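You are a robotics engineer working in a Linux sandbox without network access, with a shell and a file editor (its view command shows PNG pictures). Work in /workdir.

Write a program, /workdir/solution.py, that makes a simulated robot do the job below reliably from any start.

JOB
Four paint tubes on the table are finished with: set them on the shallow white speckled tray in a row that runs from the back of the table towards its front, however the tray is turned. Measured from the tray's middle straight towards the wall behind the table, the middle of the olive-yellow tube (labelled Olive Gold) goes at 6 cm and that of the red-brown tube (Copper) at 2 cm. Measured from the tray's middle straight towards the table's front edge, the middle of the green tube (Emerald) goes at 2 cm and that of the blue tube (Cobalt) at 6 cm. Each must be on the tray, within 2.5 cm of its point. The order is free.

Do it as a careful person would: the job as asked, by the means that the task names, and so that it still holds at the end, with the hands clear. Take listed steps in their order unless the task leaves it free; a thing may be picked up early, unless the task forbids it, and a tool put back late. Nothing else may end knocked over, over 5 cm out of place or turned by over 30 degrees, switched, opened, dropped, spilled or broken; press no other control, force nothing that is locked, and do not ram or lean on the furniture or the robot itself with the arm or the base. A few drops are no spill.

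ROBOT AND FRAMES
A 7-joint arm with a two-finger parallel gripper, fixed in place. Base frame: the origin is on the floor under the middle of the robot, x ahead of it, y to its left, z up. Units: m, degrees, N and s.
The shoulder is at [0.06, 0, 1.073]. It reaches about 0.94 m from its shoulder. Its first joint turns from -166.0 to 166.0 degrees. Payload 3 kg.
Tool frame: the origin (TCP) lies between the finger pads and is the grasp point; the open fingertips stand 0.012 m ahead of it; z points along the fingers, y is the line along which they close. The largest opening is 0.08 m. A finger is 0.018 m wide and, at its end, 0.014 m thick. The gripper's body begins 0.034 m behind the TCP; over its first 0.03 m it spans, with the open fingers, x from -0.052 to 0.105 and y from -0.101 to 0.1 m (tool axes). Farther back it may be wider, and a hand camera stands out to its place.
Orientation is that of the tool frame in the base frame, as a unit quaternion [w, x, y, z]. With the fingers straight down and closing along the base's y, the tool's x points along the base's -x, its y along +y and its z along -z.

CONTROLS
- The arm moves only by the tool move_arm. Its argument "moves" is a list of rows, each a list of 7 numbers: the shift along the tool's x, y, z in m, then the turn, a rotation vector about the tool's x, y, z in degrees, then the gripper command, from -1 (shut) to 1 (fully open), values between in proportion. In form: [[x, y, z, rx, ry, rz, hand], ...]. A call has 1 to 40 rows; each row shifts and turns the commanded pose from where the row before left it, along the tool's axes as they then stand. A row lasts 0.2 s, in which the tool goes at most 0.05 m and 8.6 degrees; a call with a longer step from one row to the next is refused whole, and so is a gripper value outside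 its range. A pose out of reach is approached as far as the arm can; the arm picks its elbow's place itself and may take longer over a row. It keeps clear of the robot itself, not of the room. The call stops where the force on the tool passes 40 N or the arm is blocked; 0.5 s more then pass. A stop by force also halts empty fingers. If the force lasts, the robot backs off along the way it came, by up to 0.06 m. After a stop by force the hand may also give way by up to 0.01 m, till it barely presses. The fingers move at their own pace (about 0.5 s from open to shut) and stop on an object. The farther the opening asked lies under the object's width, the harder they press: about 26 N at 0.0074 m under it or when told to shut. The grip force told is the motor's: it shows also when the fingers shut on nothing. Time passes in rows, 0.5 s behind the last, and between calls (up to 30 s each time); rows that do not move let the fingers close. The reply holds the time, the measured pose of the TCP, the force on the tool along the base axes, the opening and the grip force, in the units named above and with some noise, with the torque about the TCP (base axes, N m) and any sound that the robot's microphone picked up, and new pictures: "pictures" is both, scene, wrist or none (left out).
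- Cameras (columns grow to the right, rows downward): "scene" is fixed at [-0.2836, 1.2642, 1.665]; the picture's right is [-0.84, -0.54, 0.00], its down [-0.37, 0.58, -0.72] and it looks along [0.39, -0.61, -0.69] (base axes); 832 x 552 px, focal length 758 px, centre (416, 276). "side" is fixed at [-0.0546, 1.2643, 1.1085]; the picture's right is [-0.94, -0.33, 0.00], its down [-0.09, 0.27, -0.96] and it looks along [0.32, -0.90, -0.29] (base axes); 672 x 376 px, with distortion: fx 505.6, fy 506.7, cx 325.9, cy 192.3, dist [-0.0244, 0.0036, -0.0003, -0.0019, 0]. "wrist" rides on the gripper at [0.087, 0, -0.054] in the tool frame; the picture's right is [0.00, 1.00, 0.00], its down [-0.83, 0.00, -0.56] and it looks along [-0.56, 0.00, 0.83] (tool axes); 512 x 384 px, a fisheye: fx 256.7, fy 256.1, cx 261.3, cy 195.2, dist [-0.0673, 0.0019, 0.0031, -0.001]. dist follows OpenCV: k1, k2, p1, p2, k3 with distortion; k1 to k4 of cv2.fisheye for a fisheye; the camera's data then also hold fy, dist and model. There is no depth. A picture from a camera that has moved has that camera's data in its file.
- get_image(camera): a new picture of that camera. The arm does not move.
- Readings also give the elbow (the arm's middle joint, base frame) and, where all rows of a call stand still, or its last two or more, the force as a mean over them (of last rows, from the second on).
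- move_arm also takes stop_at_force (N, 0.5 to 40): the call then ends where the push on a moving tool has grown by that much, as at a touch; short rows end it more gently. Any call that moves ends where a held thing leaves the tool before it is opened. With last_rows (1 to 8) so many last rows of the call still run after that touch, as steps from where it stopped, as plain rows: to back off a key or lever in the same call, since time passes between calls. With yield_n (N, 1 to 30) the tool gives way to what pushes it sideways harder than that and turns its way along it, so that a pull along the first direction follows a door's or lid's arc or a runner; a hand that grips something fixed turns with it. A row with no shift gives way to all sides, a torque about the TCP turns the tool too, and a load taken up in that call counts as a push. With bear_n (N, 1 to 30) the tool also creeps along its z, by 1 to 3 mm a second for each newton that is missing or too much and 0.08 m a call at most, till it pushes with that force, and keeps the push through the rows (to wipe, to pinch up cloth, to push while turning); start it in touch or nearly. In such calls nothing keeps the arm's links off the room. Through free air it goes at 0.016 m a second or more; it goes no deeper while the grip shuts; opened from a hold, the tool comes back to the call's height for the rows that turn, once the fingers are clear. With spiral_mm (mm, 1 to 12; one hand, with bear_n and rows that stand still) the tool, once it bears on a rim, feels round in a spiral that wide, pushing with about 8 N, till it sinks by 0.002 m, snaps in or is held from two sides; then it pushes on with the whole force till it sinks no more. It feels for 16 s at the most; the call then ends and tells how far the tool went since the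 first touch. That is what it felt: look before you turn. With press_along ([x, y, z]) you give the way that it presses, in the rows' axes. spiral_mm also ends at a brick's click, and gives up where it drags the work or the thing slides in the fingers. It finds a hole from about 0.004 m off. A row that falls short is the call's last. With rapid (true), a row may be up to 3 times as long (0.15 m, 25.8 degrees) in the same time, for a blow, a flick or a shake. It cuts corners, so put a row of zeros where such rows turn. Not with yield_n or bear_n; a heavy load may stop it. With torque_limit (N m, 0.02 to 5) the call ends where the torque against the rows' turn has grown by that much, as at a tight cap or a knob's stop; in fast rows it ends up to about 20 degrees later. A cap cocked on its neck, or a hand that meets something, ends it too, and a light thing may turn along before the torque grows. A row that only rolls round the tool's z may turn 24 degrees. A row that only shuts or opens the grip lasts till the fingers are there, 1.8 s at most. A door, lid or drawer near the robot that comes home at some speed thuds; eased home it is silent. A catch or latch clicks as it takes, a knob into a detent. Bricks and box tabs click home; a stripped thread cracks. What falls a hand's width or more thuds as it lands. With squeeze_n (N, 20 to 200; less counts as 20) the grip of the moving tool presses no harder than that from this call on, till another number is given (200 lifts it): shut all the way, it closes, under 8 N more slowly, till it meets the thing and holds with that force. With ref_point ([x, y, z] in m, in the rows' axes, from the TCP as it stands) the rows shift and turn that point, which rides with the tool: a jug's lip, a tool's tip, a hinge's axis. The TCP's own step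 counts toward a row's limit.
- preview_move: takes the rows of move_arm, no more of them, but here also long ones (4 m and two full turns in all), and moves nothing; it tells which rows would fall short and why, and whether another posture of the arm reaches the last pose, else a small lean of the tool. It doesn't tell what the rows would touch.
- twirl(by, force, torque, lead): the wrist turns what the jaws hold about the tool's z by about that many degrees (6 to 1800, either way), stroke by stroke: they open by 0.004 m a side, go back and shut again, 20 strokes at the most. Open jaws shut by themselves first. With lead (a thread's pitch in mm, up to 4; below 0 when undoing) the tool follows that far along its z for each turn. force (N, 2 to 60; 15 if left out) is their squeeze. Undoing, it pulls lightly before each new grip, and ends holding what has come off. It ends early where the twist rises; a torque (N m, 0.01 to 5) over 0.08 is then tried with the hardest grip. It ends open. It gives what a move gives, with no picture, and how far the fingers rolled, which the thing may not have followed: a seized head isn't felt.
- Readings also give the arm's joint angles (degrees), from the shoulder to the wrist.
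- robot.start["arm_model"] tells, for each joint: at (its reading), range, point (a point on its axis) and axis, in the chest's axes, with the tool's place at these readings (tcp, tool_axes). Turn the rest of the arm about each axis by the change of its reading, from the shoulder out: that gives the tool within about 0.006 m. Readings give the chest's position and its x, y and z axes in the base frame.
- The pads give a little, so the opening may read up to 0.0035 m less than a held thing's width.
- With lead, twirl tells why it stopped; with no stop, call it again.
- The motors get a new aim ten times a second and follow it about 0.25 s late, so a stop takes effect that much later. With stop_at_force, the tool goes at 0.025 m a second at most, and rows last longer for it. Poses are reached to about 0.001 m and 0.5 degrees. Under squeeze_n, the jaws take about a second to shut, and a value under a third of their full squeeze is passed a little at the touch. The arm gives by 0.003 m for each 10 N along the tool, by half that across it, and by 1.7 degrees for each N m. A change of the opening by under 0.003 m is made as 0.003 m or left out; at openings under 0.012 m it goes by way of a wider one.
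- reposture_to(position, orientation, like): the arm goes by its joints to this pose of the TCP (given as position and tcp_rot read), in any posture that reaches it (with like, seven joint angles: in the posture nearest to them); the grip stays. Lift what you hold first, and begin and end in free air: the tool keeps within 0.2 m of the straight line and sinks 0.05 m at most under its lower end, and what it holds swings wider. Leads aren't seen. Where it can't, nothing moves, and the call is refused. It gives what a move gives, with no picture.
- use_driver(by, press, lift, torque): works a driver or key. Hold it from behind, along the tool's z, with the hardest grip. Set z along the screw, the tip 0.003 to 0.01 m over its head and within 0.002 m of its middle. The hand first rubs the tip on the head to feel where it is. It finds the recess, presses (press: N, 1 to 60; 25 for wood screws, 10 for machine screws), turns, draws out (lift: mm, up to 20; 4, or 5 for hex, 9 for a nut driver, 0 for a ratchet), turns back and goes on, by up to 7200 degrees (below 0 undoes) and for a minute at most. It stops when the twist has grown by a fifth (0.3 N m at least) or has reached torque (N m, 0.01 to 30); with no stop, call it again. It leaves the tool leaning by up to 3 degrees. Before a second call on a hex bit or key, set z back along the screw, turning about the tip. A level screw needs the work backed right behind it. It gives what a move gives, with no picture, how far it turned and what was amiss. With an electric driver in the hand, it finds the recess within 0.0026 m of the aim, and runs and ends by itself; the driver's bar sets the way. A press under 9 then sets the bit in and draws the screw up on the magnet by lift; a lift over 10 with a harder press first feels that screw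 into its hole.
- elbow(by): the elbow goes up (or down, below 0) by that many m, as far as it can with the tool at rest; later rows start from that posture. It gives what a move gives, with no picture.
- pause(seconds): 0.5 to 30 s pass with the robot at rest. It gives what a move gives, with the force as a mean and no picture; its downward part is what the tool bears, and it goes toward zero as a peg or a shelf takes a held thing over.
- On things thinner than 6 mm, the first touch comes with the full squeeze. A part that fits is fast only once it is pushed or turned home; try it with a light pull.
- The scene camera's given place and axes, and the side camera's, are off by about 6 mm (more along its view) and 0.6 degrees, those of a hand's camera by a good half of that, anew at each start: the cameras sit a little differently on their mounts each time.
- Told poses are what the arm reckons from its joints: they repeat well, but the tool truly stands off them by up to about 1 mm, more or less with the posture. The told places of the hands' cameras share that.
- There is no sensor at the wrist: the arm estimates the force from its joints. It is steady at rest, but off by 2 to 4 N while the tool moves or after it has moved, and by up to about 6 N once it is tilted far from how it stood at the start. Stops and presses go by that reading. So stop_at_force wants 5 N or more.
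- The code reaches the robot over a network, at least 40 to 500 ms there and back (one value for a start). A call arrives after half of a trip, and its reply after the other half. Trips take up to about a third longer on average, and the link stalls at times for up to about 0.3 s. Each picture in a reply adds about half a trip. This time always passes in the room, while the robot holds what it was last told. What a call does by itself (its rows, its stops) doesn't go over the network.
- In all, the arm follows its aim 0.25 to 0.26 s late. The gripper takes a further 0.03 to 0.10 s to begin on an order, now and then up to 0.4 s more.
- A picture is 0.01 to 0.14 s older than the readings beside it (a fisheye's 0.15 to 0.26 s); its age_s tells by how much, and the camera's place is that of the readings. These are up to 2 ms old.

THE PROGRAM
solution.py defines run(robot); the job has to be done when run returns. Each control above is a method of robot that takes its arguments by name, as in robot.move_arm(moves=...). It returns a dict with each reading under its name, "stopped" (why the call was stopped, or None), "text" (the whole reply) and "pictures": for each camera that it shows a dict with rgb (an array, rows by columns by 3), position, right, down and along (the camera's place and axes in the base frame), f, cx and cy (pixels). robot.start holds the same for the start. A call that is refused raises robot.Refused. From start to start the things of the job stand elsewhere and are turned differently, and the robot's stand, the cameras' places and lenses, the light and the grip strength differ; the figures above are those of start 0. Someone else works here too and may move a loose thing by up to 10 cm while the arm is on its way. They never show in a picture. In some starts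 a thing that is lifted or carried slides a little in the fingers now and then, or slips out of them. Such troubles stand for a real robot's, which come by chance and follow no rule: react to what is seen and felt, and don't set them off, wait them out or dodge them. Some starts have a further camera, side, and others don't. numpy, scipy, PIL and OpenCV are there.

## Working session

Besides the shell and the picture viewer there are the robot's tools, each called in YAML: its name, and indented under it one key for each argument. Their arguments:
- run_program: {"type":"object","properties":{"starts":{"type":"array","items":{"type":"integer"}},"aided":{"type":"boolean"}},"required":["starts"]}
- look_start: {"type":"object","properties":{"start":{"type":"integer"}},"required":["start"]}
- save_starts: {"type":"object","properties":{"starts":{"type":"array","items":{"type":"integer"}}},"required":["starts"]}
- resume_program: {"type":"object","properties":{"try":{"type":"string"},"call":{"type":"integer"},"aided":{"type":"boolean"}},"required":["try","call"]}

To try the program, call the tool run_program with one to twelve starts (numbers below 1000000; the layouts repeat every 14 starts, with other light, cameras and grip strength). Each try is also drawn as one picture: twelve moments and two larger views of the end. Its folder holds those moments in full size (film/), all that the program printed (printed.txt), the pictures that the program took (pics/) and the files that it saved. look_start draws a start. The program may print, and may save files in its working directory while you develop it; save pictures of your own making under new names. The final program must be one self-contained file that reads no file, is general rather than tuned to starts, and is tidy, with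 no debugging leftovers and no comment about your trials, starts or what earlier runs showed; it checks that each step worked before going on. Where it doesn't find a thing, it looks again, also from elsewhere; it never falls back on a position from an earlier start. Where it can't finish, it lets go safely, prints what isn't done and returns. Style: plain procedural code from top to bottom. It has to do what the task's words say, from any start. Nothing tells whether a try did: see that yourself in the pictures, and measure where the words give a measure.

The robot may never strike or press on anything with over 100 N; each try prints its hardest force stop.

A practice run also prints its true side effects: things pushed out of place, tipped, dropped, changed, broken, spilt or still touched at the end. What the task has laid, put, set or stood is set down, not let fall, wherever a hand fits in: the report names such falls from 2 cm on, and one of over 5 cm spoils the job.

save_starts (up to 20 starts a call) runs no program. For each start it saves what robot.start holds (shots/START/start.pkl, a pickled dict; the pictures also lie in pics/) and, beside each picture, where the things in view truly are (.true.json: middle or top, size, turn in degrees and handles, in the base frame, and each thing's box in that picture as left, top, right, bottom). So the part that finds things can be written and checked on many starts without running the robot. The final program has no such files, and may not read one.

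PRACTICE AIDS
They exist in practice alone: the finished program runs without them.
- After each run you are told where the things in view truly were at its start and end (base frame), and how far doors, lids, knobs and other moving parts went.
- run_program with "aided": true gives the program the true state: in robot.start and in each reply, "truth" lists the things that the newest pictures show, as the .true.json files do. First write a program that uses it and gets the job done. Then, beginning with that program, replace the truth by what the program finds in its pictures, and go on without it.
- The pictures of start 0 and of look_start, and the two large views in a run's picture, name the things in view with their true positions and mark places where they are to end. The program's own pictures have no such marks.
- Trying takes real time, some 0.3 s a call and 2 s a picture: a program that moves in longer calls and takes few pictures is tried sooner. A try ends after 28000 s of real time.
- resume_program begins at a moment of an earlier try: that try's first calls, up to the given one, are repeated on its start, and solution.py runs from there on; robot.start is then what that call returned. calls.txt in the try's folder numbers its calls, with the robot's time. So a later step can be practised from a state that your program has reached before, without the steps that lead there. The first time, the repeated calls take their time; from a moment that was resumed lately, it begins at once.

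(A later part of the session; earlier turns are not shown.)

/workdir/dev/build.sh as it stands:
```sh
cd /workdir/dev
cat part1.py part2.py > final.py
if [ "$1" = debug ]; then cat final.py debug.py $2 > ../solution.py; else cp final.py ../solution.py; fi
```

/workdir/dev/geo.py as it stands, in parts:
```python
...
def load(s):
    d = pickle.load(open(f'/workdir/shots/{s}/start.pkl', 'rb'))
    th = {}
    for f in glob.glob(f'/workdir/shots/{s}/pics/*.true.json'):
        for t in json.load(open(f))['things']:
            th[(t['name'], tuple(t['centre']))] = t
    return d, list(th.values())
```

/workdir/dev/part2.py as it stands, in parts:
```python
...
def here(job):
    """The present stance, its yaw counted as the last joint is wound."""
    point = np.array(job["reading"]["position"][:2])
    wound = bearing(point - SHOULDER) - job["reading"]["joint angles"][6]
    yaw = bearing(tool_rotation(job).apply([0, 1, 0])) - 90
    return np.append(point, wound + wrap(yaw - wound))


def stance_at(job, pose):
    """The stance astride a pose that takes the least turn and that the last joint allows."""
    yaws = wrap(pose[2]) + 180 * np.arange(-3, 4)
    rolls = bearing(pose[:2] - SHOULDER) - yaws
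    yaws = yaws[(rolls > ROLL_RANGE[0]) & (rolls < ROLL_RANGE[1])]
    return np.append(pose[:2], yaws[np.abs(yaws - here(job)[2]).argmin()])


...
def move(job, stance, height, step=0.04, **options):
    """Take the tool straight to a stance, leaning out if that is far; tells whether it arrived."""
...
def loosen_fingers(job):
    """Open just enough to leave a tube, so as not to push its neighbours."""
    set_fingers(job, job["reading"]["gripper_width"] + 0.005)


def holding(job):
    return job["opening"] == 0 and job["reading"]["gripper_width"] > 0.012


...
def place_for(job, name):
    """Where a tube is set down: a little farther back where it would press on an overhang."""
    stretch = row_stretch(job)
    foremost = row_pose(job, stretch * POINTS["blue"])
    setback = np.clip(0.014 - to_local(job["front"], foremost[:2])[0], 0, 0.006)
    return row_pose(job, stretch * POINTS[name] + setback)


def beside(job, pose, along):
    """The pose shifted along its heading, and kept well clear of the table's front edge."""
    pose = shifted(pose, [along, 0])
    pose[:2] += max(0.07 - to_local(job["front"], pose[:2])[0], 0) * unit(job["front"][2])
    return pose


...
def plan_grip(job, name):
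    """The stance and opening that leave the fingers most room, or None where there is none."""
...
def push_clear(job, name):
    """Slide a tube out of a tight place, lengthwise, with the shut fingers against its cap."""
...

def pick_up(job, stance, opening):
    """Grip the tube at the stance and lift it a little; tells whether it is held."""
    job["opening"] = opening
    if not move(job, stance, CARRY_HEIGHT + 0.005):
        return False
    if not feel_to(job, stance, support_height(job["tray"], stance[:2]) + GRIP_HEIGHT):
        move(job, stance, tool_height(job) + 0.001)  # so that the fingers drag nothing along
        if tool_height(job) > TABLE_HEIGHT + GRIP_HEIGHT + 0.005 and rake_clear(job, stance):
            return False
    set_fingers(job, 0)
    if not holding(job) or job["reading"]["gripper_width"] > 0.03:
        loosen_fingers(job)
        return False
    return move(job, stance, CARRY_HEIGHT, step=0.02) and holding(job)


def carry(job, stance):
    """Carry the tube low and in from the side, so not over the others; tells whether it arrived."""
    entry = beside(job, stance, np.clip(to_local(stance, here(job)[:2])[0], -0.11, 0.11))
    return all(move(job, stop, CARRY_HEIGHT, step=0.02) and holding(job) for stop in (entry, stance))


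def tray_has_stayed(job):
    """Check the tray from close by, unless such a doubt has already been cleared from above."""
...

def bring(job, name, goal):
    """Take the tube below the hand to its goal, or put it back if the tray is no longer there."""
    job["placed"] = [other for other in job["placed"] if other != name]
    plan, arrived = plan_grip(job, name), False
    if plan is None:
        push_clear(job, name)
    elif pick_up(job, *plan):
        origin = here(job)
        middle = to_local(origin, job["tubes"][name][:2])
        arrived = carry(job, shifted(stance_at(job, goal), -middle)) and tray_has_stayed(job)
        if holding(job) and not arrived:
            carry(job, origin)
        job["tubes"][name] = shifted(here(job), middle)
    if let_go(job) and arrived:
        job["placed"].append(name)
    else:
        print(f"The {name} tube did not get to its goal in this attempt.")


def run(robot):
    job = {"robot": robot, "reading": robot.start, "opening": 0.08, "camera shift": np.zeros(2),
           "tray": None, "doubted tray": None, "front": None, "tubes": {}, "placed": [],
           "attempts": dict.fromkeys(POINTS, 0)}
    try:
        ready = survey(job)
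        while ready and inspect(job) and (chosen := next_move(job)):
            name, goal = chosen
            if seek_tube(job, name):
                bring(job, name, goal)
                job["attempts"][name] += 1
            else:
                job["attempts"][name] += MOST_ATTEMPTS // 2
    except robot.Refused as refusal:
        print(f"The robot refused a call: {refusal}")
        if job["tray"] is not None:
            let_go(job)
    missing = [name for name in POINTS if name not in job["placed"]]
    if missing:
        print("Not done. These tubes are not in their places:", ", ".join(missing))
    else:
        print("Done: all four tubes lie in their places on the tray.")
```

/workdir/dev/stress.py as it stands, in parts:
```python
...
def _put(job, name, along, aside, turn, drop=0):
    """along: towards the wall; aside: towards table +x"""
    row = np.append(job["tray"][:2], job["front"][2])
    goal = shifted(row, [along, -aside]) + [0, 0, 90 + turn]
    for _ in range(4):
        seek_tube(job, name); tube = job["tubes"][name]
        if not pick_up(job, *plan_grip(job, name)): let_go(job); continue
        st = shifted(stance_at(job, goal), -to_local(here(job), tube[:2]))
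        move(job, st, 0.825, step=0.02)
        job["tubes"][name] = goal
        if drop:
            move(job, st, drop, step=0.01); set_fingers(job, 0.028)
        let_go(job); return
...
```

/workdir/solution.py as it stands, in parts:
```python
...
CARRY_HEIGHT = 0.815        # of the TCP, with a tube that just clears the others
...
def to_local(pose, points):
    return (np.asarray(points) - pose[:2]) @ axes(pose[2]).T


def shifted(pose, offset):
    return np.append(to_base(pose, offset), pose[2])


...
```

run_program:
  starts: [100,101,102,103,104,105,106]

```text
start 100: the program ran to its end; ended at 146 s after 64 calls; force stops 0; side effects: none; picture: runs/015_start100/film.png
truly, at the start (base frame, m): paint tube middle [0.061, 0.66, 0.767], turned 90.0 degrees; wipes tub lid middle [0.262, 0.581, 0.765], turned 0.0 degrees; paint tube middle [0.442, 0.653, 0.767], turned 93.0 degrees; paint tube middle [0.061, 0.56, 0.767], turned 90.0 degrees; paint tube middle [0.442, 0.556, 0.767], turned 94.0 degrees; tube cap middle [0.023, 0.56, 0.772], turned 90.0 degrees; tube cap middle [0.023, 0.66, 0.772], turned 90.0 degrees; steel ruler middle [-0.14, 0.76, 0.761], turned 2.0 degrees
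truly, at the end (base frame, m): paint tube middle [0.26, 0.646, 0.777], turned 90.0 degrees; wipes tub lid middle [0.262, 0.582, 0.765], turned 0.0 degrees; paint tube middle [0.261, 0.604, 0.777], turned 90.0 degrees; paint tube middle [0.259, 0.555, 0.777], turned 88.0 degrees; paint tube middle [0.259, 0.513, 0.777], turned 87.0 degrees; tube cap middle [0.222, 0.605, 0.782], turned 90.0 degrees; tube cap middle [0.22, 0.556, 0.782], turned 88.0 degrees; tube cap middle [0.221, 0.646, 0.782], turned 90.0 degrees; tube cap middle [0.221, 0.515, 0.782], turned 87.0 degrees
truly, parts that move: mixing flap turns from 0 (shut) to 184 (open) degrees: 184 at the start, 184 to 184 on the way, 184 at the end
Done: all four tubes lie in their places on the tray.

start 101: the program ran to its end; ended at 130 s after 70 calls; force stops 0; side effects: none; picture: runs/015_start101/film.png
truly, at the start (base frame, m): paint tube middle [0.011, 0.66, 0.767], turned 90.0 degrees; wipes tub lid middle [0.238, 0.58, 0.765], turned 0.0 degrees; paint tube middle [0.392, 0.653, 0.767], turned 93.0 degrees; paint tube middle [0.011, 0.56, 0.767], turned 90.0 degrees; paint tube middle [0.392, 0.556, 0.767], turned 94.0 degrees; tube cap middle [-0.027, 0.56, 0.772], turned 90.0 degrees; tube cap middle [-0.027, 0.66, 0.772], turned 90.0 degrees; tube cap middle [0.354, 0.553, 0.772], turned 94.0 degrees; tube cap middle [0.354, 0.651, 0.772], turned 93.0 degrees
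truly, at the end (base frame, m): paint tube middle [0.239, 0.643, 0.777], turned 89.0 degrees; wipes tub lid middle [0.238, 0.58, 0.765], turned 0.0 degrees; paint tube middle [0.238, 0.6, 0.777], turned 90.0 degrees; paint tube middle [0.238, 0.558, 0.777], turned 90.0 degrees; paint tube middle [0.238, 0.515, 0.777], turned 89.0 degrees; tube cap middle [0.2, 0.6, 0.782], turned 90.0 degrees; tube cap middle [0.199, 0.557, 0.782], turned 90.0 degrees; tube cap middle [0.199, 0.515, 0.782], turned 89.0 degrees; tube cap middle [0.201, 0.644, 0.782], turned 89.0 degrees
truly, parts that move: mixing flap turns from 0 (shut) to 184 (open) degrees: 184 at the start, 184 to 184 on the way, 184 at the end; paper tin lid turns from 0 (shut) to 150 (open) degrees: -0 at the start, -0 to -0 on the way, -0 at the end
Done: all four tubes lie in their places on the tray.

start 102: the program ran to its end; ended at 161 s after 81 calls; force stops 0; side effects: none; picture: runs/015_start102/film.png
truly, at the start (base frame, m): paint tube middle [0.011, 0.66, 0.767], turned 90.0 degrees; wipes tub lid middle [0.138, 0.647, 0.766], turned 0.0 degrees; paint tube middle [0.392, 0.653, 0.767], turned 93.0 degrees; paint tube middle [0.011, 0.56, 0.767], turned 90.0 degrees; paint tube middle [0.392, 0.556, 0.767], turned 94.0 degrees; tube cap middle [0.354, 0.553, 0.772], turned 94.0 degrees; tube cap middle [0.354, 0.651, 0.772], turned 93.0 degrees
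truly, at the end (base frame, m): paint tube middle [0.141, 0.711, 0.778], turned 91.0 degrees; wipes tub lid middle [0.138, 0.647, 0.766], turned 0.0 degrees; paint tube middle [0.138, 0.668, 0.778], turned 89.0 degrees; paint tube middle [0.139, 0.625, 0.778], turned 90.0 degrees; paint tube middle [0.14, 0.582, 0.777], turned 90.0 degrees; tube cap middle [0.099, 0.668, 0.783], turned 89.0 degrees; tube cap middle [0.1, 0.625, 0.783], turned 90.0 degrees; tube cap middle [0.103, 0.71, 0.783], turned 91.0 degrees; tube cap middle [0.102, 0.582, 0.782], turned 90.0 degrees; steel ruler middle [-0.19, 0.76, 0.761], turned 2.0 degrees; half pan middle [0.177, 0.994, 0.769], turned 10.0 degrees; pencil middle [-0.17, 0.805, 0.763], turned -3.0 degrees; half pan middle [0.196, 1.0, 0.768], turned -2.0 degrees; clear plastic bag middle [0.182, 1.02, 0.77]; half pan middle [0.187, 1.02, 0.769], turned 0.0 degrees; watercolour paper sheet middle [-0.15, 0.895, 0.76], its own corners [[-0.238, 0.829, 0.76], [-0.058, 0.836, 0.76], [-0.062, 0.961, 0.76], [-0.242, 0.954, 0.76]], 100% lying open
truly, parts that move: paper tin lid turns from 0 (shut) to 150 (open) degrees: -0 at the start, -0 to -0 on the way, -0 at the end; mixing flap turns from 0 (shut) to 184 (open) degrees: 184 at the start, 184 to 184 on the way, 184 at the end
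The olive-yellow tube did not get to its goal in this attempt.
Done: all four tubes lie in their places on the tray.

start 103: the program ran to its end; ended at 145 s after 78 calls; force stops 0; side effects: none; picture: runs/015_start103/film.png
truly, at the start (base frame, m): paint tube middle [0.011, 0.71, 0.767], turned 90.0 degrees; wipes tub lid middle [0.143, 0.712, 0.766], turned 0.0 degrees; paint tube middle [0.392, 0.703, 0.767], turned 93.0 degrees; paint tube middle [0.011, 0.61, 0.767], turned 90.0 degrees; paint tube middle [0.392, 0.606, 0.767], turned 94.0 degrees; tube cap middle [0.354, 0.603, 0.772], turned 94.0 degrees; tube cap middle [0.354, 0.701, 0.772], turned 93.0 degrees
truly, at the end (base frame, m): paint tube middle [0.141, 0.777, 0.778], turned 90.0 degrees; wipes tub lid middle [0.143, 0.712, 0.766], turned 0.0 degrees; paint tube middle [0.14, 0.734, 0.778], turned 90.0 degrees; paint tube middle [0.14, 0.692, 0.778], turned 90.0 degrees; paint tube middle [0.142, 0.649, 0.777], turned 89.0 degrees; tube cap middle [0.102, 0.734, 0.783], turned 90.0 degrees; tube cap middle [0.101, 0.692, 0.783], turned 90.0 degrees; tube cap middle [0.103, 0.777, 0.783], turned 90.0 degrees; tube cap middle [0.104, 0.649, 0.782], turned 89.0 degrees; half pan middle [0.177, 1.044, 0.769], turned 10.0 degrees; half pan middle [0.196, 1.05, 0.768], turned -2.0 degrees; half pan middle [0.167, 1.062, 0.768], turned 10.0 degrees; steel ruler middle [-0.19, 0.81, 0.761], turned 2.0 degrees; pencil middle [-0.17, 0.855, 0.763], turned -3.0 degrees; clear plastic bag middle [0.182, 1.07, 0.77]; half pan middle [0.166, 1.087, 0.769], turned 30.0 degrees
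truly, parts that move: paper tin lid turns from 0 (shut) to 150 (open) degrees: -0 at the start, -0 to -0 on the way, -0 at the end; mixing flap turns from 0 (shut) to 184 (open) degrees: 184 at the start, 184 to 184 on the way, 184 at the end
The blue tube did not get to its goal in this attempt.
Done: all four tubes lie in their places on the tray.

start 104: the program ran to its end; ended at 191 s after 82 calls; force stops 0; side effects: none; picture: runs/015_start104/film.png
truly, at the start (base frame, m): paint tube middle [0.474, 0.53, 0.767], turned 45.0 degrees; wipes tub lid middle [0.554, 0.27, 0.765], turned -45.0 degrees; paint tube middle [0.739, 0.255, 0.767], turned 48.0 degrees; paint tube middle [0.404, 0.459, 0.767], turned 45.0 degrees; paint tube middle [0.67, 0.187, 0.767], turned 50.0 degrees; tube cap middle [0.641, 0.212, 0.772], turned 50.0 degrees; tube cap middle [0.377, 0.486, 0.772], turned 45.0 degrees; tube cap middle [0.71, 0.281, 0.772], turned 48.0 degrees; tube cap middle [0.447, 0.557, 0.772], turned 45.0 degrees
truly, at the end (base frame, m): paint tube middle [0.603, 0.318, 0.777], turned 46.0 degrees; wipes tub lid middle [0.554, 0.27, 0.765], turned -45.0 degrees; paint tube middle [0.572, 0.288, 0.777], turned 45.0 degrees; paint tube middle [0.544, 0.255, 0.777], turned 45.0 degrees; paint tube middle [0.513, 0.228, 0.777], turned 45.0 degrees; tube cap middle [0.516, 0.282, 0.782], turned 45.0 degrees; tube cap middle [0.545, 0.315, 0.782], turned 45.0 degrees; tube cap middle [0.486, 0.255, 0.782], turned 45.0 degrees; tube cap middle [0.575, 0.345, 0.782], turned 46.0 degrees
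truly, parts that move: mixing flap turns from 0 (shut) to 184 (open) degrees: 184 at the start, 184 to 184 on the way, 184 at the end; paper tin lid turns from 0 (shut) to 150 (open) degrees: -0 at the start, -0 to -0 on the way, -0 at the end
The green tube did not get to its goal in this attempt.
The olive-yellow tube did not get to its goal in this attempt.
Done: all four tubes lie in their places on the tray.

start 105: the program ran to its end; ended at 192 s after 103 calls; force stops 0; side effects: none; picture: runs/015_start105/film.png
truly, at the start (base frame, m): paint tube middle [0.011, 0.71, 0.767], turned 90.0 degrees; wipes tub lid middle [0.214, 0.704, 0.766], turned 0.0 degrees; paint tube middle [0.392, 0.703, 0.767], turned 93.0 degrees; paint tube middle [0.011, 0.61, 0.767], turned 90.0 degrees; paint tube middle [0.392, 0.606, 0.767], turned 94.0 degrees; tube cap middle [0.354, 0.603, 0.772], turned 94.0 degrees
truly, at the end (base frame, m): paint tube middle [0.217, 0.769, 0.778], turned 89.0 degrees; wipes tub lid middle [0.214, 0.704, 0.766], turned 0.0 degrees; paint tube middle [0.216, 0.728, 0.778], turned -90.0 degrees; paint tube middle [0.214, 0.685, 0.778], turned 90.0 degrees; paint tube middle [0.215, 0.64, 0.777], turned 90.0 degrees; tube cap middle [0.177, 0.728, 0.783], turned -90.0 degrees; tube cap middle [0.175, 0.684, 0.783], turned 90.0 degrees; tube cap middle [0.178, 0.77, 0.783], turned 89.0 degrees; tube cap middle [0.177, 0.64, 0.782], turned 90.0 degrees; half pan middle [0.177, 1.044, 0.769], turned 10.0 degrees; half pan middle [0.196, 1.05, 0.768], turned -2.0 degrees; clear plastic bag middle [0.182, 1.07, 0.77]; half pan middle [0.187, 1.07, 0.769], turned 0.0 degrees; mixing flap middle [0.431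, 1.009, 0.773], turned to 184.0 degrees (shut 0.0, open 184.0); half pan middle [0.166, 1.087, 0.769], turned 30.0 degrees; half pan middle [0.189, 1.093, 0.769], turned -13.0 degrees
truly, parts that move: mixing flap turns from 0 (shut) to 184 (open) degrees: 184 at the start, 184 to 184 on the way, 184 at the end; paper tin lid turns from 0 (shut) to 150 (open) degrees: -0 at the start, -0 to -0 on the way, -0 at the end
The red-brown tube did not get to its goal in this attempt.
The red-brown tube did not get to its goal in this attempt.
The red-brown tube did not get to its goal in this attempt.
Done: all four tubes lie in their places on the tray.

start 106: the program ran to its end; ended at 202 s after 88 calls; force stops 0; side effects: none; picture: runs/015_start106/film.png
truly, at the start (base frame, m): paint tube middle [0.404, 0.459, 0.767], turned 45.0 degrees; wipes tub lid middle [0.501, 0.196, 0.765], turned -45.0 degrees; paint tube middle [0.668, 0.185, 0.767], turned 48.0 degrees; paint tube middle [0.333, 0.388, 0.767], turned 45.0 degrees; paint tube middle [0.6, 0.116, 0.767], turned 50.0 degrees; tube cap middle [0.571, 0.141, 0.772], turned 50.0 degrees; tube cap middle [0.64, 0.21, 0.772], turned 48.0 degrees; tube cap middle [0.306, 0.415, 0.772], turned 45.0 degrees
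truly, at the end (base frame, m): paint tube middle [0.549, 0.241, 0.777], turned 45.0 degrees; wipes tub lid middle [0.502, 0.196, 0.765], turned -45.0 degrees; paint tube middle [0.517, 0.211, 0.777], turned 44.0 degrees; paint tube middle [0.49, 0.178, 0.777], turned -135.0 degrees; paint tube middle [0.458, 0.15, 0.777], turned -136.0 degrees; tube cap middle [0.463, 0.205, 0.782], turned -135.0 degrees; tube cap middle [0.49, 0.239, 0.782], turned 44.0 degrees; tube cap middle [0.432, 0.178, 0.782], turned -136.0 degrees; tube cap middle [0.521, 0.268, 0.782], turned 45.0 degrees
truly, parts that move: mixing flap turns from 0 (shut) to 184 (open) degrees: 184 at the start, 184 to 184 on the way, 184 at the end; paper tin lid turns from 0 (shut) to 150 (open) degrees: -0 at the start, -0 to -0 on the way, -0 at the end
The blue tube did not get to its goal in this attempt.
The green tube did not get to its goal in this attempt.
Done: all four tubes lie in their places on the tray.
```

View /workdir/runs/015_start104/film.png

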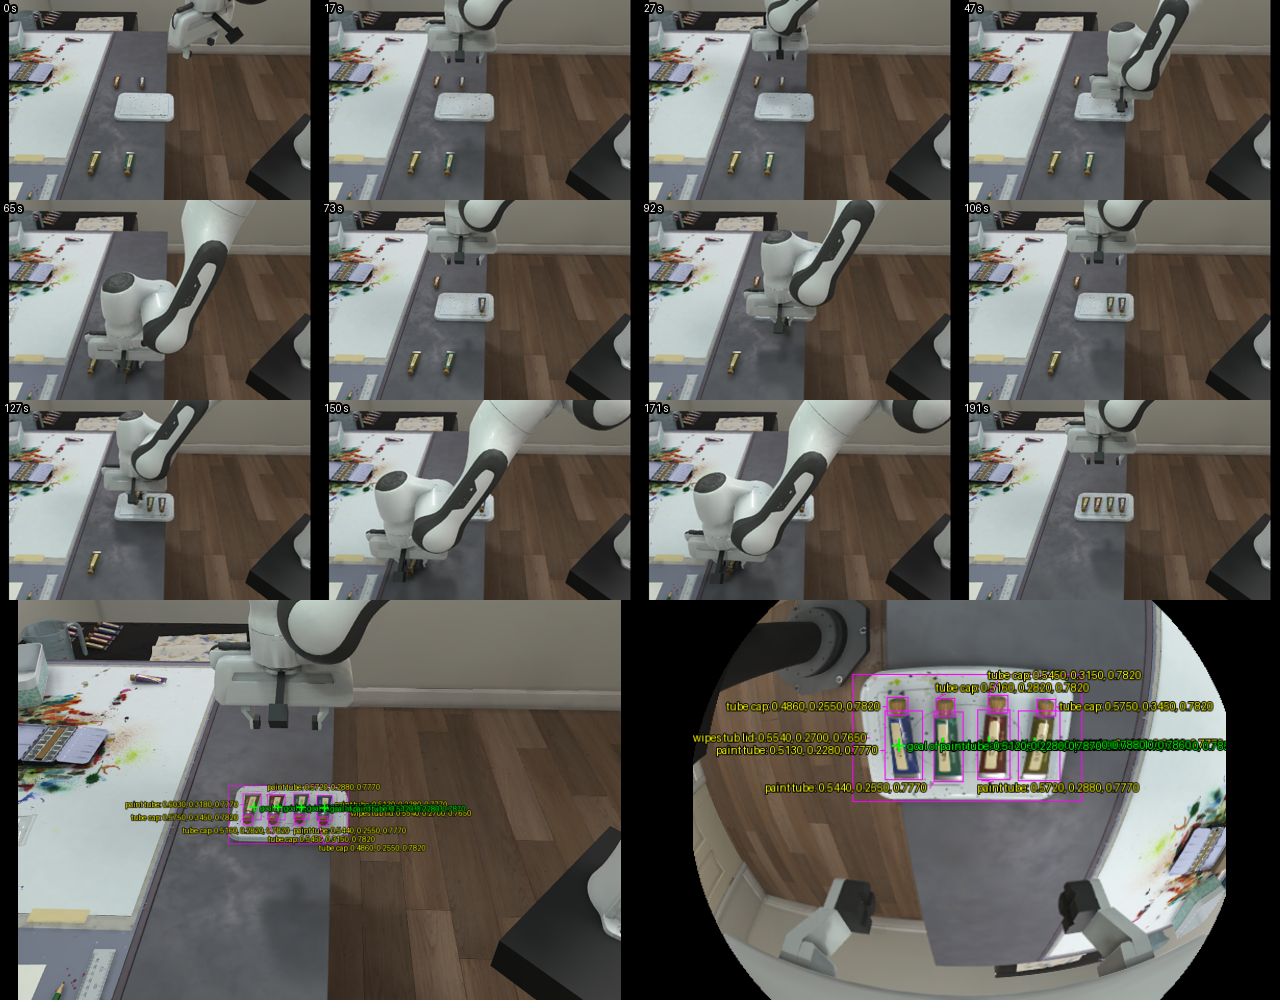

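```bash
cd /workdir && cat > dev/check.py <<'EOF'
import sys, numpy as np
# lines: start wall_deg tray_x tray_y  olive copper green blue (x y each)
for line in sys.stdin:
    v=[float(x) for x in line.split()]
    if not v: continue
    u=np.array([np.cos(np.radians(v[1])),np.sin(np.radians(v[1]))]); t=np.array(v[2:4]); p=np.reshape(v[4:],(4,2))
    print(int(v[0]), [round(1000*np.linalg.norm(q-t-d*u)) for q,d in zip(p,(.06,.02,-.02,-.06))], "mm")
EOF
python dev/check.py <<'EOF'
100 90 .262 .582 .26 .646 .261 .604 .259 .555 .259 .513
101 90 .238 .58 .239 .643 .238 .6 .238 .558 .238 .515
102 90 .138 .647 .141 .711 .138 .668 .139 .625 .14 .582
103 90 .143 .712 .141 .777 .14 .734 .14 .692 .142 .649
104 45 .554 .27 .603 .318 .572 .288 .544 .255 .513 .228
105 90 .214 .704 .217 .769 .216 .728 .214 .685 .215 .64
106 45 .502 .196 .549 .241 .517 .211 .49 .178 .458 .15
EOF
sed -n 596,604p solution.py
```

```text
100 [4, 2, 8, 9] mm
101 [3, 0, 2, 5] mm
102 [5, 1, 2, 5] mm
103 [5, 4, 3, 3] mm
104 [9, 5, 4, 1] mm
105 [6, 4, 1, 4] mm
106 [5, 1, 4, 4] mm
    waiting = [name for name in movable if name not in job["placed"]]
    blocking = [other for name in waiting for other in in_the_way(job, name, place_for(job, name))
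                if other in movable]
    options = [(name, place_for(job, name)) for name in waiting + blocking]
    options += [(name, beside(job, place_for(job, name), along)) for name in blocking for along in (0.16, -0.16)]
    return next((option for option in options if not in_the_way(job, *option)), None)


def plan_grip(job, name):
```

```bash
cd /workdir && cp solution.py dev/good_v1.py && python - <<'EOF'
p='dev/part2.py'
s=open(p).read()
s=s.replace('''    options += [(name, beside(job, place_for(job, name), along)) for name in blocking for along in (0.16, -0.16)]
''','''    options += [(name, beside(job, place_for(job, name), along))
                for name in blocking for along in (0.16, -0.16)]
''')
s=s.replace('''def pick_up(job, stance, opening):
    """Grip the tube at the stance and lift it a little; tells whether it is held."""''','''def take_hold(job, stance, opening):
    """Go down astride the tube and shut the fingers; tells whether they hold it."""''')
s=s.replace('''    if not holding(job) or job["reading"]["gripper_width"] > 0.03:
        loosen_fingers(job)
        return False
    return move(job, stance, CARRY_HEIGHT, step=0.02) and holding(job)
''','''    if not holding(job) or job["reading"]["gripper_width"] > 0.03:
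        loosen_fingers(job)
    return holding(job)
''')
s=s.replace('''    """Carry the tube low and in from the side, so not over the others; tells whether it arrived."""
    entry = beside(job, stance, np.clip(to_local(stance, here(job)[:2])[0], -0.11, 0.11))
    return all(move(job, stop, CARRY_HEIGHT, step=0.02) and holding(job) for stop in (entry, stance))
''','''    """Lift the tube a little and carry it in from the side of the row; tells whether it arrived."""
    entry = beside(job, stance, np.clip(to_local(stance, here(job)[:2])[0], -0.11, 0.11))
    return all(move(job, stop, CARRY_HEIGHT, step=0.02) and holding(job)
               for stop in (here(job), entry, stance))
''')
a=s.index('def bring(job'); b=s.index('def run(robot)')
s=s[:a]+'''def bring(job, name, goal):
    """Take the tube below the hand to its goal, or put it back if the tray is no longer there."""
    job["placed"] = [other for other in job["placed"] if other != name]
    plan = plan_grip(job, name)
    if plan is None or not take_hold(job, *plan):
        print(f"The {name} tube could not be gripped as it lay.")
        if plan is None:
            push_clear(job, name)
        let_go(job)
        return
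    origin = here(job)
    middle = to_local(origin, job["tubes"][name][:2])
    arrived = carry(job, shifted(stance_at(job, goal), -middle)) and tray_has_stayed(job)
    if holding(job) and not arrived:
        carry(job, origin)
    job["tubes"][name] = shifted(here(job), middle)
    if not let_go(job):
        print(f"The {name} tube slipped out of the fingers.")
    elif not arrived:
        print(f"The {name} tube was put back: its way was blocked or the tray has moved.")
    else:
        job["placed"].append(name)


'''+s[b:]
open(p,'w').write(s)
p='dev/stress.py'
s=open(p).read()
s=s.replace("pick_up","take_hold").replace('''        move(job, st, 0.825, step=0.02)''','''        move(job, here(job), 0.825, step=0.02); move(job, st, 0.825, step=0.02)''')
open(p,'w').write(s)
open('dev/widths.py','w').write('''

_send3 = send
def send(job, steps, **o):
    ok = _send3(job, steps, **o)
    r = job["reading"]
    if job["opening"] == 0: print("%.0f z%.3f w%.4f f%.0f|" % (r["time"], r["position"][2], r["gripper_width"], r["finger_force"]), end=" ")
    return ok
_let3 = let_go
def let_go(job):
    ok = _let3(job); print(); return ok
''')
EOF
sh dev/build.sh debug widths.py && python -c "import ast;ast.parse(open('solution.py').read())"
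```

```text
(no output)
```

run_program:
  starts: [105,104]
  aided: true

```text
start 105: the program ran to its end; ended at 193 s after 103 calls; force stops 0; side effects: none; picture: runs/016_start105/film.png
truly, at the start (base frame, m): paint tube middle [0.011, 0.71, 0.767], turned 90.0 degrees; wipes tub lid middle [0.214, 0.704, 0.766], turned 0.0 degrees; paint tube middle [0.392, 0.703, 0.767], turned 93.0 degrees; paint tube middle [0.011, 0.61, 0.767], turned 90.0 degrees; paint tube middle [0.392, 0.606, 0.767], turned 94.0 degrees; tube cap middle [0.354, 0.603, 0.772], turned 94.0 degrees
truly, at the end (base frame, m): paint tube middle [0.214, 0.77, 0.778], turned 90.0 degrees; wipes tub lid middle [0.214, 0.704, 0.766], turned 0.0 degrees; paint tube middle [0.213, 0.728, 0.778], turned 90.0 degrees; paint tube middle [0.214, 0.683, 0.778], turned 90.0 degrees; paint tube middle [0.214, 0.641, 0.777], turned 90.0 degrees; tube cap middle [0.175, 0.728, 0.783], turned 90.0 degrees; tube cap middle [0.176, 0.683, 0.783], turned 90.0 degrees; tube cap middle [0.175, 0.77, 0.783], turned 90.0 degrees; tube cap middle [0.176, 0.641, 0.782], turned 90.0 degrees; half pan middle [0.177, 1.044, 0.769], turned 10.0 degrees; half pan middle [0.196, 1.05, 0.768], turned -2.0 degrees; clear plastic bag middle [0.182, 1.07, 0.77]; half pan middle [0.187, 1.07, 0.769], turned 0.0 degrees; mixing flap middle [0.431, 1.009, 0.773], turned to 184.0 degrees (shut 0.0, open 184.0); half pan middle [0.166, 1.087, 0.769], turned 30.0 degrees; half pan middle [0.189, 1.093, 0.769], turned -13.0 degrees
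truly, parts that move: mixing flap turns from 0 (shut) to 184 (open) degrees: 184 at the start, 184 to 184 on the way, 184 at the end; paper tin lid turns from 0 (shut) to 150 (open) degrees: -0 at the start, -0 to -0 on the way, -0 at the end
survey True shift [0.0053 0.0007] front [ 0.22   0.509 90.066] []
35 z0.774 w0.0210 f42| 37 z0.815 w0.0210 f42|   stop t=37.9 [0.3293, 0.6321, 0.8151] 0.0 [-1.0, 1.9, -0.8] stopped in row 4: the held thing left th
38 z0.815 w0.0000 f31| 39 z0.860 w0.0000 f31| 
The blue tube slipped out of the fingers.
56 z0.774 w0.0200 f42| 57 z0.816 w0.0200 f42| 58 z0.815 w0.0200 f42| 60 z0.815 w0.0200 f42| 61 z0.815 w0.0200 f42| 66 z0.784 w0.0200 f42| 
85 z0.774 w0.0210 f42| 86 z0.815 w0.0210 f42| 88 z0.815 w0.0210 f42| 90 z0.815 w0.0210 f42| 91 z0.815 w0.0210 f42| 95 z0.785 w0.0210 f42| 
112 z0.774 w0.0210 f42| 113 z0.815 w0.0210 f42| 115 z0.815 w0.0210 f42| 117 z0.815 w0.0210 f43| 118 z0.815 w0.0210 f42| 122 z0.785 w0.0210 f42| 
141 z0.774 w0.0210 f42|   stop t=142.5 [-0.0005, 0.7111, 0.8147] 0.0 [-0.8, 2.6, -1.7] stopped in row 3: the held thing left th
142 z0.815 w0.0000 f33| 144 z0.860 w0.0000 f33| 
The olive-yellow tube slipped out of the fingers.
160 z0.774 w0.0203 f42| 162 z0.814 w0.0200 f42|   stop t=163.2 [0.0572, 0.7505, 0.8164] 0.0 [-0.9, 2.7, -1.6] stopped in row 5: the held thing left th
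163 z0.816 w0.0000 f24| 164 z0.859 w0.0000 f24| 
The olive-yellow tube slipped out of the fingers.
179 z0.774 w0.0220 f42| 180 z0.815 w0.0220 f42| 181 z0.815 w0.0220 f42| 183 z0.816 w0.0220 f42| 184 z0.816 w0.0220 f42| 188 z0.785 w0.0220 f42| 
Done: all four tubes lie in their places on the tray.

start 104: the program ran to its end; ended at 214 s after 93 calls; force stops 0; side effects: none; picture: runs/016_start104/film.png
truly, at the start (base frame, m): paint tube middle [0.474, 0.53, 0.767], turned 45.0 degrees; wipes tub lid middle [0.554, 0.27, 0.765], turned -45.0 degrees; paint tube middle [0.739, 0.255, 0.767], turned 48.0 degrees; paint tube middle [0.404, 0.459, 0.767], turned 45.0 degrees; paint tube middle [0.67, 0.187, 0.767], turned 50.0 degrees; tube cap middle [0.641, 0.212, 0.772], turned 50.0 degrees; tube cap middle [0.377, 0.486, 0.772], turned 45.0 degrees; tube cap middle [0.71, 0.281, 0.772], turned 48.0 degrees; tube cap middle [0.447, 0.557, 0.772], turned 45.0 degrees
truly, at the end (base frame, m): paint tube middle [0.604, 0.32, 0.777], turned 45.0 degrees; wipes tub lid middle [0.554, 0.27, 0.765], turned -45.0 degrees; paint tube middle [0.574, 0.29, 0.777], turned 45.0 degrees; paint tube middle [0.543, 0.259, 0.777], turned 46.0 degrees; paint tube middle [0.513, 0.227, 0.777], turned 45.0 degrees; tube cap middle [0.516, 0.286, 0.782], turned 46.0 degrees; tube cap middle [0.547, 0.317, 0.782], turned 45.0 degrees; tube cap middle [0.486, 0.254, 0.782], turned 45.0 degrees; tube cap middle [0.577, 0.347, 0.782], turned 45.0 degrees
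truly, parts that move: mixing flap turns from 0 (shut) to 184 (open) degrees: 184 at the start, 184 to 184 on the way, 184 at the end; paper tin lid turns from 0 (shut) to 150 (open) degrees: -0 at the start, -0 to -0 on the way, -0 at the end
survey True shift [-0.0013 -0.0009] front [ 0.523  0.196 44.975] ['olive-yellow', 'green', 'red-brown', 'blue']
35 z0.773 w0.0213 f43| 37 z0.815 w0.0213 f43| 38 z0.815 w0.0213 f43| 40 z0.816 w0.0213 f43| 41 z0.816 w0.0213 f43| 46 z0.783 w0.0213 f43| 
66 z0.774 w0.0213 f42| 68 z0.816 w0.0213 f43|   stop t=69.5 [0.4405, 0.3935, 0.8146] 0.0 [1.4, 0.1, -0.2] stopped in row 5: the held thing left th
70 z0.815 w0.0000 f32| 71 z0.860 w0.0000 f32| 
The green tube slipped out of the fingers.
90 z0.774 w0.0202 f43| 91 z0.815 w0.0202 f43|   stop t=92.8 [0.456, 0.3715, 0.8146] 0.0 [0.8, 0.7, -0.3] stopped in row 4: the held thing left th
93 z0.815 w0.0000 f25| 94 z0.860 w0.0000 f25| 
The green tube slipped out of the fingers.
111 z0.775 w0.0221 f43|   stop t=112.6 [0.4545, 0.3787, 0.8147] 0.0 [0.6, 0.7, 0.0] stopped in row 2: the held thing left th
113 z0.815 w0.0000 f32| 114 z0.860 w0.0000 f32| 
The green tube slipped out of the fingers.
131 z0.774 w0.0213 f43| 132 z0.815 w0.0213 f43| 134 z0.815 w0.0213 f43| 136 z0.816 w0.0213 f44| 137 z0.815 w0.0213 f43| 141 z0.784 w0.0213 f43| 
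162 z0.774 w0.0213 f43| 163 z0.816 w0.0213 f43| 165 z0.814 w0.0213 f43| 167 z0.814 w0.0213 f43| 168 z0.814 w0.0213 f44| 173 z0.784 w0.0213 f43| 
194 z0.774 w0.0216 f43| 196 z0.815 w0.0216 f43| 198 z0.815 w0.0216 f43| 201 z0.815 w0.0216 f43| 202 z0.815 w0.0216 f42| 207 z0.784 w0.0216 f43| 
Done: all four tubes lie in their places on the tray.
```

```bash
cd /workdir && python - <<'EOF'
import pickle, numpy as np, glob
S=set()
for f in glob.glob('shots/*/start.pkl'):
    s=pickle.load(open(f,'rb'))
    S.add((tuple(np.round(s['chest position'],3)), tuple(s['arm_model']['point'][0]), tuple(sorted(s['pictures']))))
for x in sorted(S): print(x)
EOF
sh dev/build.sh; awk 'length>110{print FILENAME": "FNR": "length}' solution.py; sed -n '/planning/,$p' solution.py
```

```text
((np.float64(-0.0), np.float64(-0.0), np.float64(1.073)), (0.06, 0.0, 0.0), ('scene', 'side', 'wrist'))
# ---------------------------------------------------------------- planning

def row_pose(job, towards_wall):
    """The pose of a tube that lies across the row, this far from the tray's middle."""
    return shifted(np.append(job["tray"][:2], job["front"][2]), [towards_wall, 0]) + [0, 0, 90]


def row_stretch(job):
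    """The row is stretched a little, as far as the tray allows, to let the fingers in."""
    for stretch in np.linspace(1.075, 0.925, 7):
        if outside_tray(job["tray"], row_pose(job, stretch * POINTS["blue"])[:2]) < -0.012:
            break
    return stretch


def place_for(job, name):
    """Where a tube is set down: a little farther back where it would press on an overhang."""
    stretch = row_stretch(job)
    foremost = row_pose(job, stretch * POINTS["blue"])
    setback = np.clip(0.014 - to_local(job["front"], foremost[:2])[0], 0, 0.006)
    return row_pose(job, stretch * POINTS[name] + setback)


def beside(job, pose, along):
    """The pose shifted along its heading, and kept well clear of the table's front edge."""
    pose = shifted(pose, [along, 0])
    pose[:2] += max(0.07 - to_local(job["front"], pose[:2])[0], 0) * unit(job["front"][2])
    return pose


def safe_to_slide(job, start, end):
    """Whether a tube that is slid so stays off the table's front edge and within reach."""
    depth_before, depth_after = to_local(job["front"], [start[:2], end[:2]])[:, 0]
    return (depth_after > min(depth_before - 0.01, 0.03)
            and distance(end, SHOULDER) < max(distance(start, SHOULDER) + 0.02, UPRIGHT_REACH))


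def away_from_tray(job, pose):
    """The pose shifted across its heading, to the side that is farther from the tray."""
    return max((shifted(pose, [0, across]) for across in (-0.035, 0.035)),
               key=lambda aside: outside_tray(job["tray"], aside[:2]))


def gaps(job, name, points):
    """How far the points keep from each of the other tubes."""
    return {other: outside_tube(tube, points).min() for other, tube in job["tubes"].items() if other != name}


def in_the_way(job, name, pose):
    """The other tubes that leave no room for this one and the fingers at the pose."""
    half_width = 0.04 * row_stretch(job) - 0.02
    lane = to_base(pose, square_grid(1, 0.2).reshape(-1, 2) * [0.05, half_width])
    return [other for other, gap in gaps(job, name, lane).items() if gap < 0]


def next_move(job):
    """The tube to move next and its goal, or None. One that blocks a place may be laid aside."""
    movable = sorted((name for name in POINTS if job["attempts"][name] < MOST_ATTEMPTS),
                     key=lambda name: job["attempts"][name] // 4)
    waiting = [name for name in movable if name not in job["placed"]]
    blocking = [other for name in waiting for other in in_the_way(job, name, place_for(job, name))
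                if other in movable]
    options = [(name, place_for(job, name)) for name in waiting + blocking]
    options += [(name, beside(job, place_for(job, name), along))
                for name in blocking for along in (0.16, -0.16)]
    return next((option for option in options if not in_the_way(job, *option)), None)


def plan_grip(job, name):
    """The stance and opening that leave the fingers most room, or None where there is none."""
    best, plan = -np.inf, None
    for along in [*np.roll([0.010, 0.018, 0.002], -job["attempts"][name]), -0.008]:
        grip = shifted(job["tubes"][name], [along, 0])
        for play in (0.020, 0.013, 0.007):
            opening = 2 * tube_half_width(along - 0.009) + play
            fingers = to_base(grip, [(corner, side * (opening / 2 + depth)) for corner in (-0.009, 0, 0.009)
                                     for side in (-1, 1) for depth in (0, 0.008, 0.016)])
            merit = min([0.002, *gaps(job, name, fingers).values()])
            if merit < -0.003:
                continue
            if outside_tray(job["tray"], fingers).min() < 0 <= outside_tray(job["tray"], grip[:2]):
                # A finger will stop on the tray, so the tube may have to be raked clear.
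                merit -= 1 if safe_to_slide(job, grip, away_from_tray(job, grip)) else np.inf
            if merit > best:
                best, plan = merit, (stance_at(job, grip), opening)
    return plan


# ---------------------------------------------------------------- the work

def inspect(job):
    """Look at the tray and strike off the tubes that aren't in their places; False with no tray."""
    pictures = view_tray(job)
    if pictures is None:
        job["placed"] = []
        return False
    near, _ = note_tubes(job, pictures)
    job["placed"] = [name for name in job["placed"]
                     if (name in near or hover_over(job, name))
                     and distance(job["tubes"][name], row_pose(job, POINTS[name])) < TOLERANCE
                     and outside_tray(job["tray"], job["tubes"][name][:2]) < -0.005]
    return True


def push_clear(job, name):
    """Slide a tube out of a tight place, lengthwise, with the shut fingers against its cap."""
    tube = job["tubes"][name]
    if not safe_to_slide(job, tube, shifted(tube, [-0.058, 0])):
        return
    behind_cap = stance_at(job, shifted(tube, [0.066, 0]) + [0, 0, 90])
    height = TABLE_HEIGHT + TRAY_HEIGHT + GRIP_HEIGHT + 0.002
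    set_fingers(job, 0)
    if move(job, behind_cap, HOVER_HEIGHT) and feel_to(job, behind_cap, height):
        feel_to(job, np.append(tube[:2], behind_cap[2]), height)


def rake_clear(job, stance):
    """Draw a tube that lies along the tray's side away from it; tells whether it lay so."""
    aside = away_from_tray(job, stance)
    gap_before, gap_after = outside_tray(job["tray"], [stance[:2], aside[:2]])
    if 0 <= gap_before < 0.04 and gap_after > gap_before + 0.02 and safe_to_slide(job, stance, aside):
        feel_to(job, aside, tool_height(job))
        return True
    return False


def take_hold(job, stance, opening):
    """Go down astride the tube and shut the fingers; tells whether they hold it."""
    job["opening"] = opening
    if not move(job, stance, CARRY_HEIGHT + 0.005):
        return False
    if not feel_to(job, stance, support_height(job["tray"], stance[:2]) + GRIP_HEIGHT):
        move(job, stance, tool_height(job) + 0.001)  # so that the fingers drag nothing along
        if tool_height(job) > TABLE_HEIGHT + GRIP_HEIGHT + 0.005 and rake_clear(job, stance):
            return False
    set_fingers(job, 0)
    if not holding(job) or job["reading"]["gripper_width"] > 0.03:
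        loosen_fingers(job)
    return holding(job)


def carry(job, stance):
    """Lift the tube a little and carry it in from the side of the row; tells whether it arrived."""
    entry = beside(job, stance, np.clip(to_local(stance, here(job)[:2])[0], -0.11, 0.11))
    return all(move(job, stop, CARRY_HEIGHT, step=0.02) and holding(job)
               for stop in (here(job), entry, stance))


def tray_has_stayed(job):
    """Check the tray from close by, unless such a doubt has already been cleared from above."""
    if job["doubted tray"] is not None and distance(job["doubted tray"], job["tray"]) < 0.004:
        return True
    tray, fitting, shown = fit_tray(look(job, "wrist")["wrist"], job["tray"])
    if fitting >= 0.5 * shown and distance(tray, job["tray"]) < 0.012:
        return True
    job["doubted tray"] = job["tray"]
    return False


def bring(job, name, goal):
    """Take the tube below the hand to its goal, or put it back if the tray is no longer there."""
    job["placed"] = [other for other in job["placed"] if other != name]
    plan = plan_grip(job, name)
    if plan is None or not take_hold(job, *plan):
        print(f"The {name} tube could not be gripped as it lay.")
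        if plan is None:
            push_clear(job, name)
        let_go(job)
        return
    origin = here(job)
    middle = to_local(origin, job["tubes"][name][:2])
    arrived = carry(job, shifted(stance_at(job, goal), -middle)) and tray_has_stayed(job)
    if holding(job) and not arrived:
        carry(job, origin)
    job["tubes"][name] = shifted(here(job), middle)
    if not let_go(job):
        print(f"The {name} tube slipped out of the fingers.")
    elif not arrived:
        print(f"The {name} tube was put back: its way was blocked or the tray has moved.")
    else:
        job["placed"].append(name)


def run(robot):
    job = {"robot": robot, "reading": robot.start, "opening": 0.08, "camera shift": np.zeros(2),
           "tray": None, "doubted tray": None, "front": None, "tubes": {}, "placed": [],
           "attempts": dict.fromkeys(POINTS, 0)}
    try:
        ready = survey(job)
        while ready and inspect(job) and (chosen := next_move(job)):
            name, goal = chosen
            if seek_tube(job, name):
                bring(job, name, goal)
                job["attempts"][name] += 1
            else:
                job["attempts"][name] += MOST_ATTEMPTS // 2
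    except robot.Refused as refusal:
        print(f"The robot refused a call: {refusal}")
        if job["tray"] is not None:
            let_go(job)
    missing = [name for name in POINTS if name not in job["placed"]]
    if missing:
        print("Not done. These tubes are not in their places:", ", ".join(missing))
    else:
        print("Done: all four tubes lie in their places on the tray.")
```

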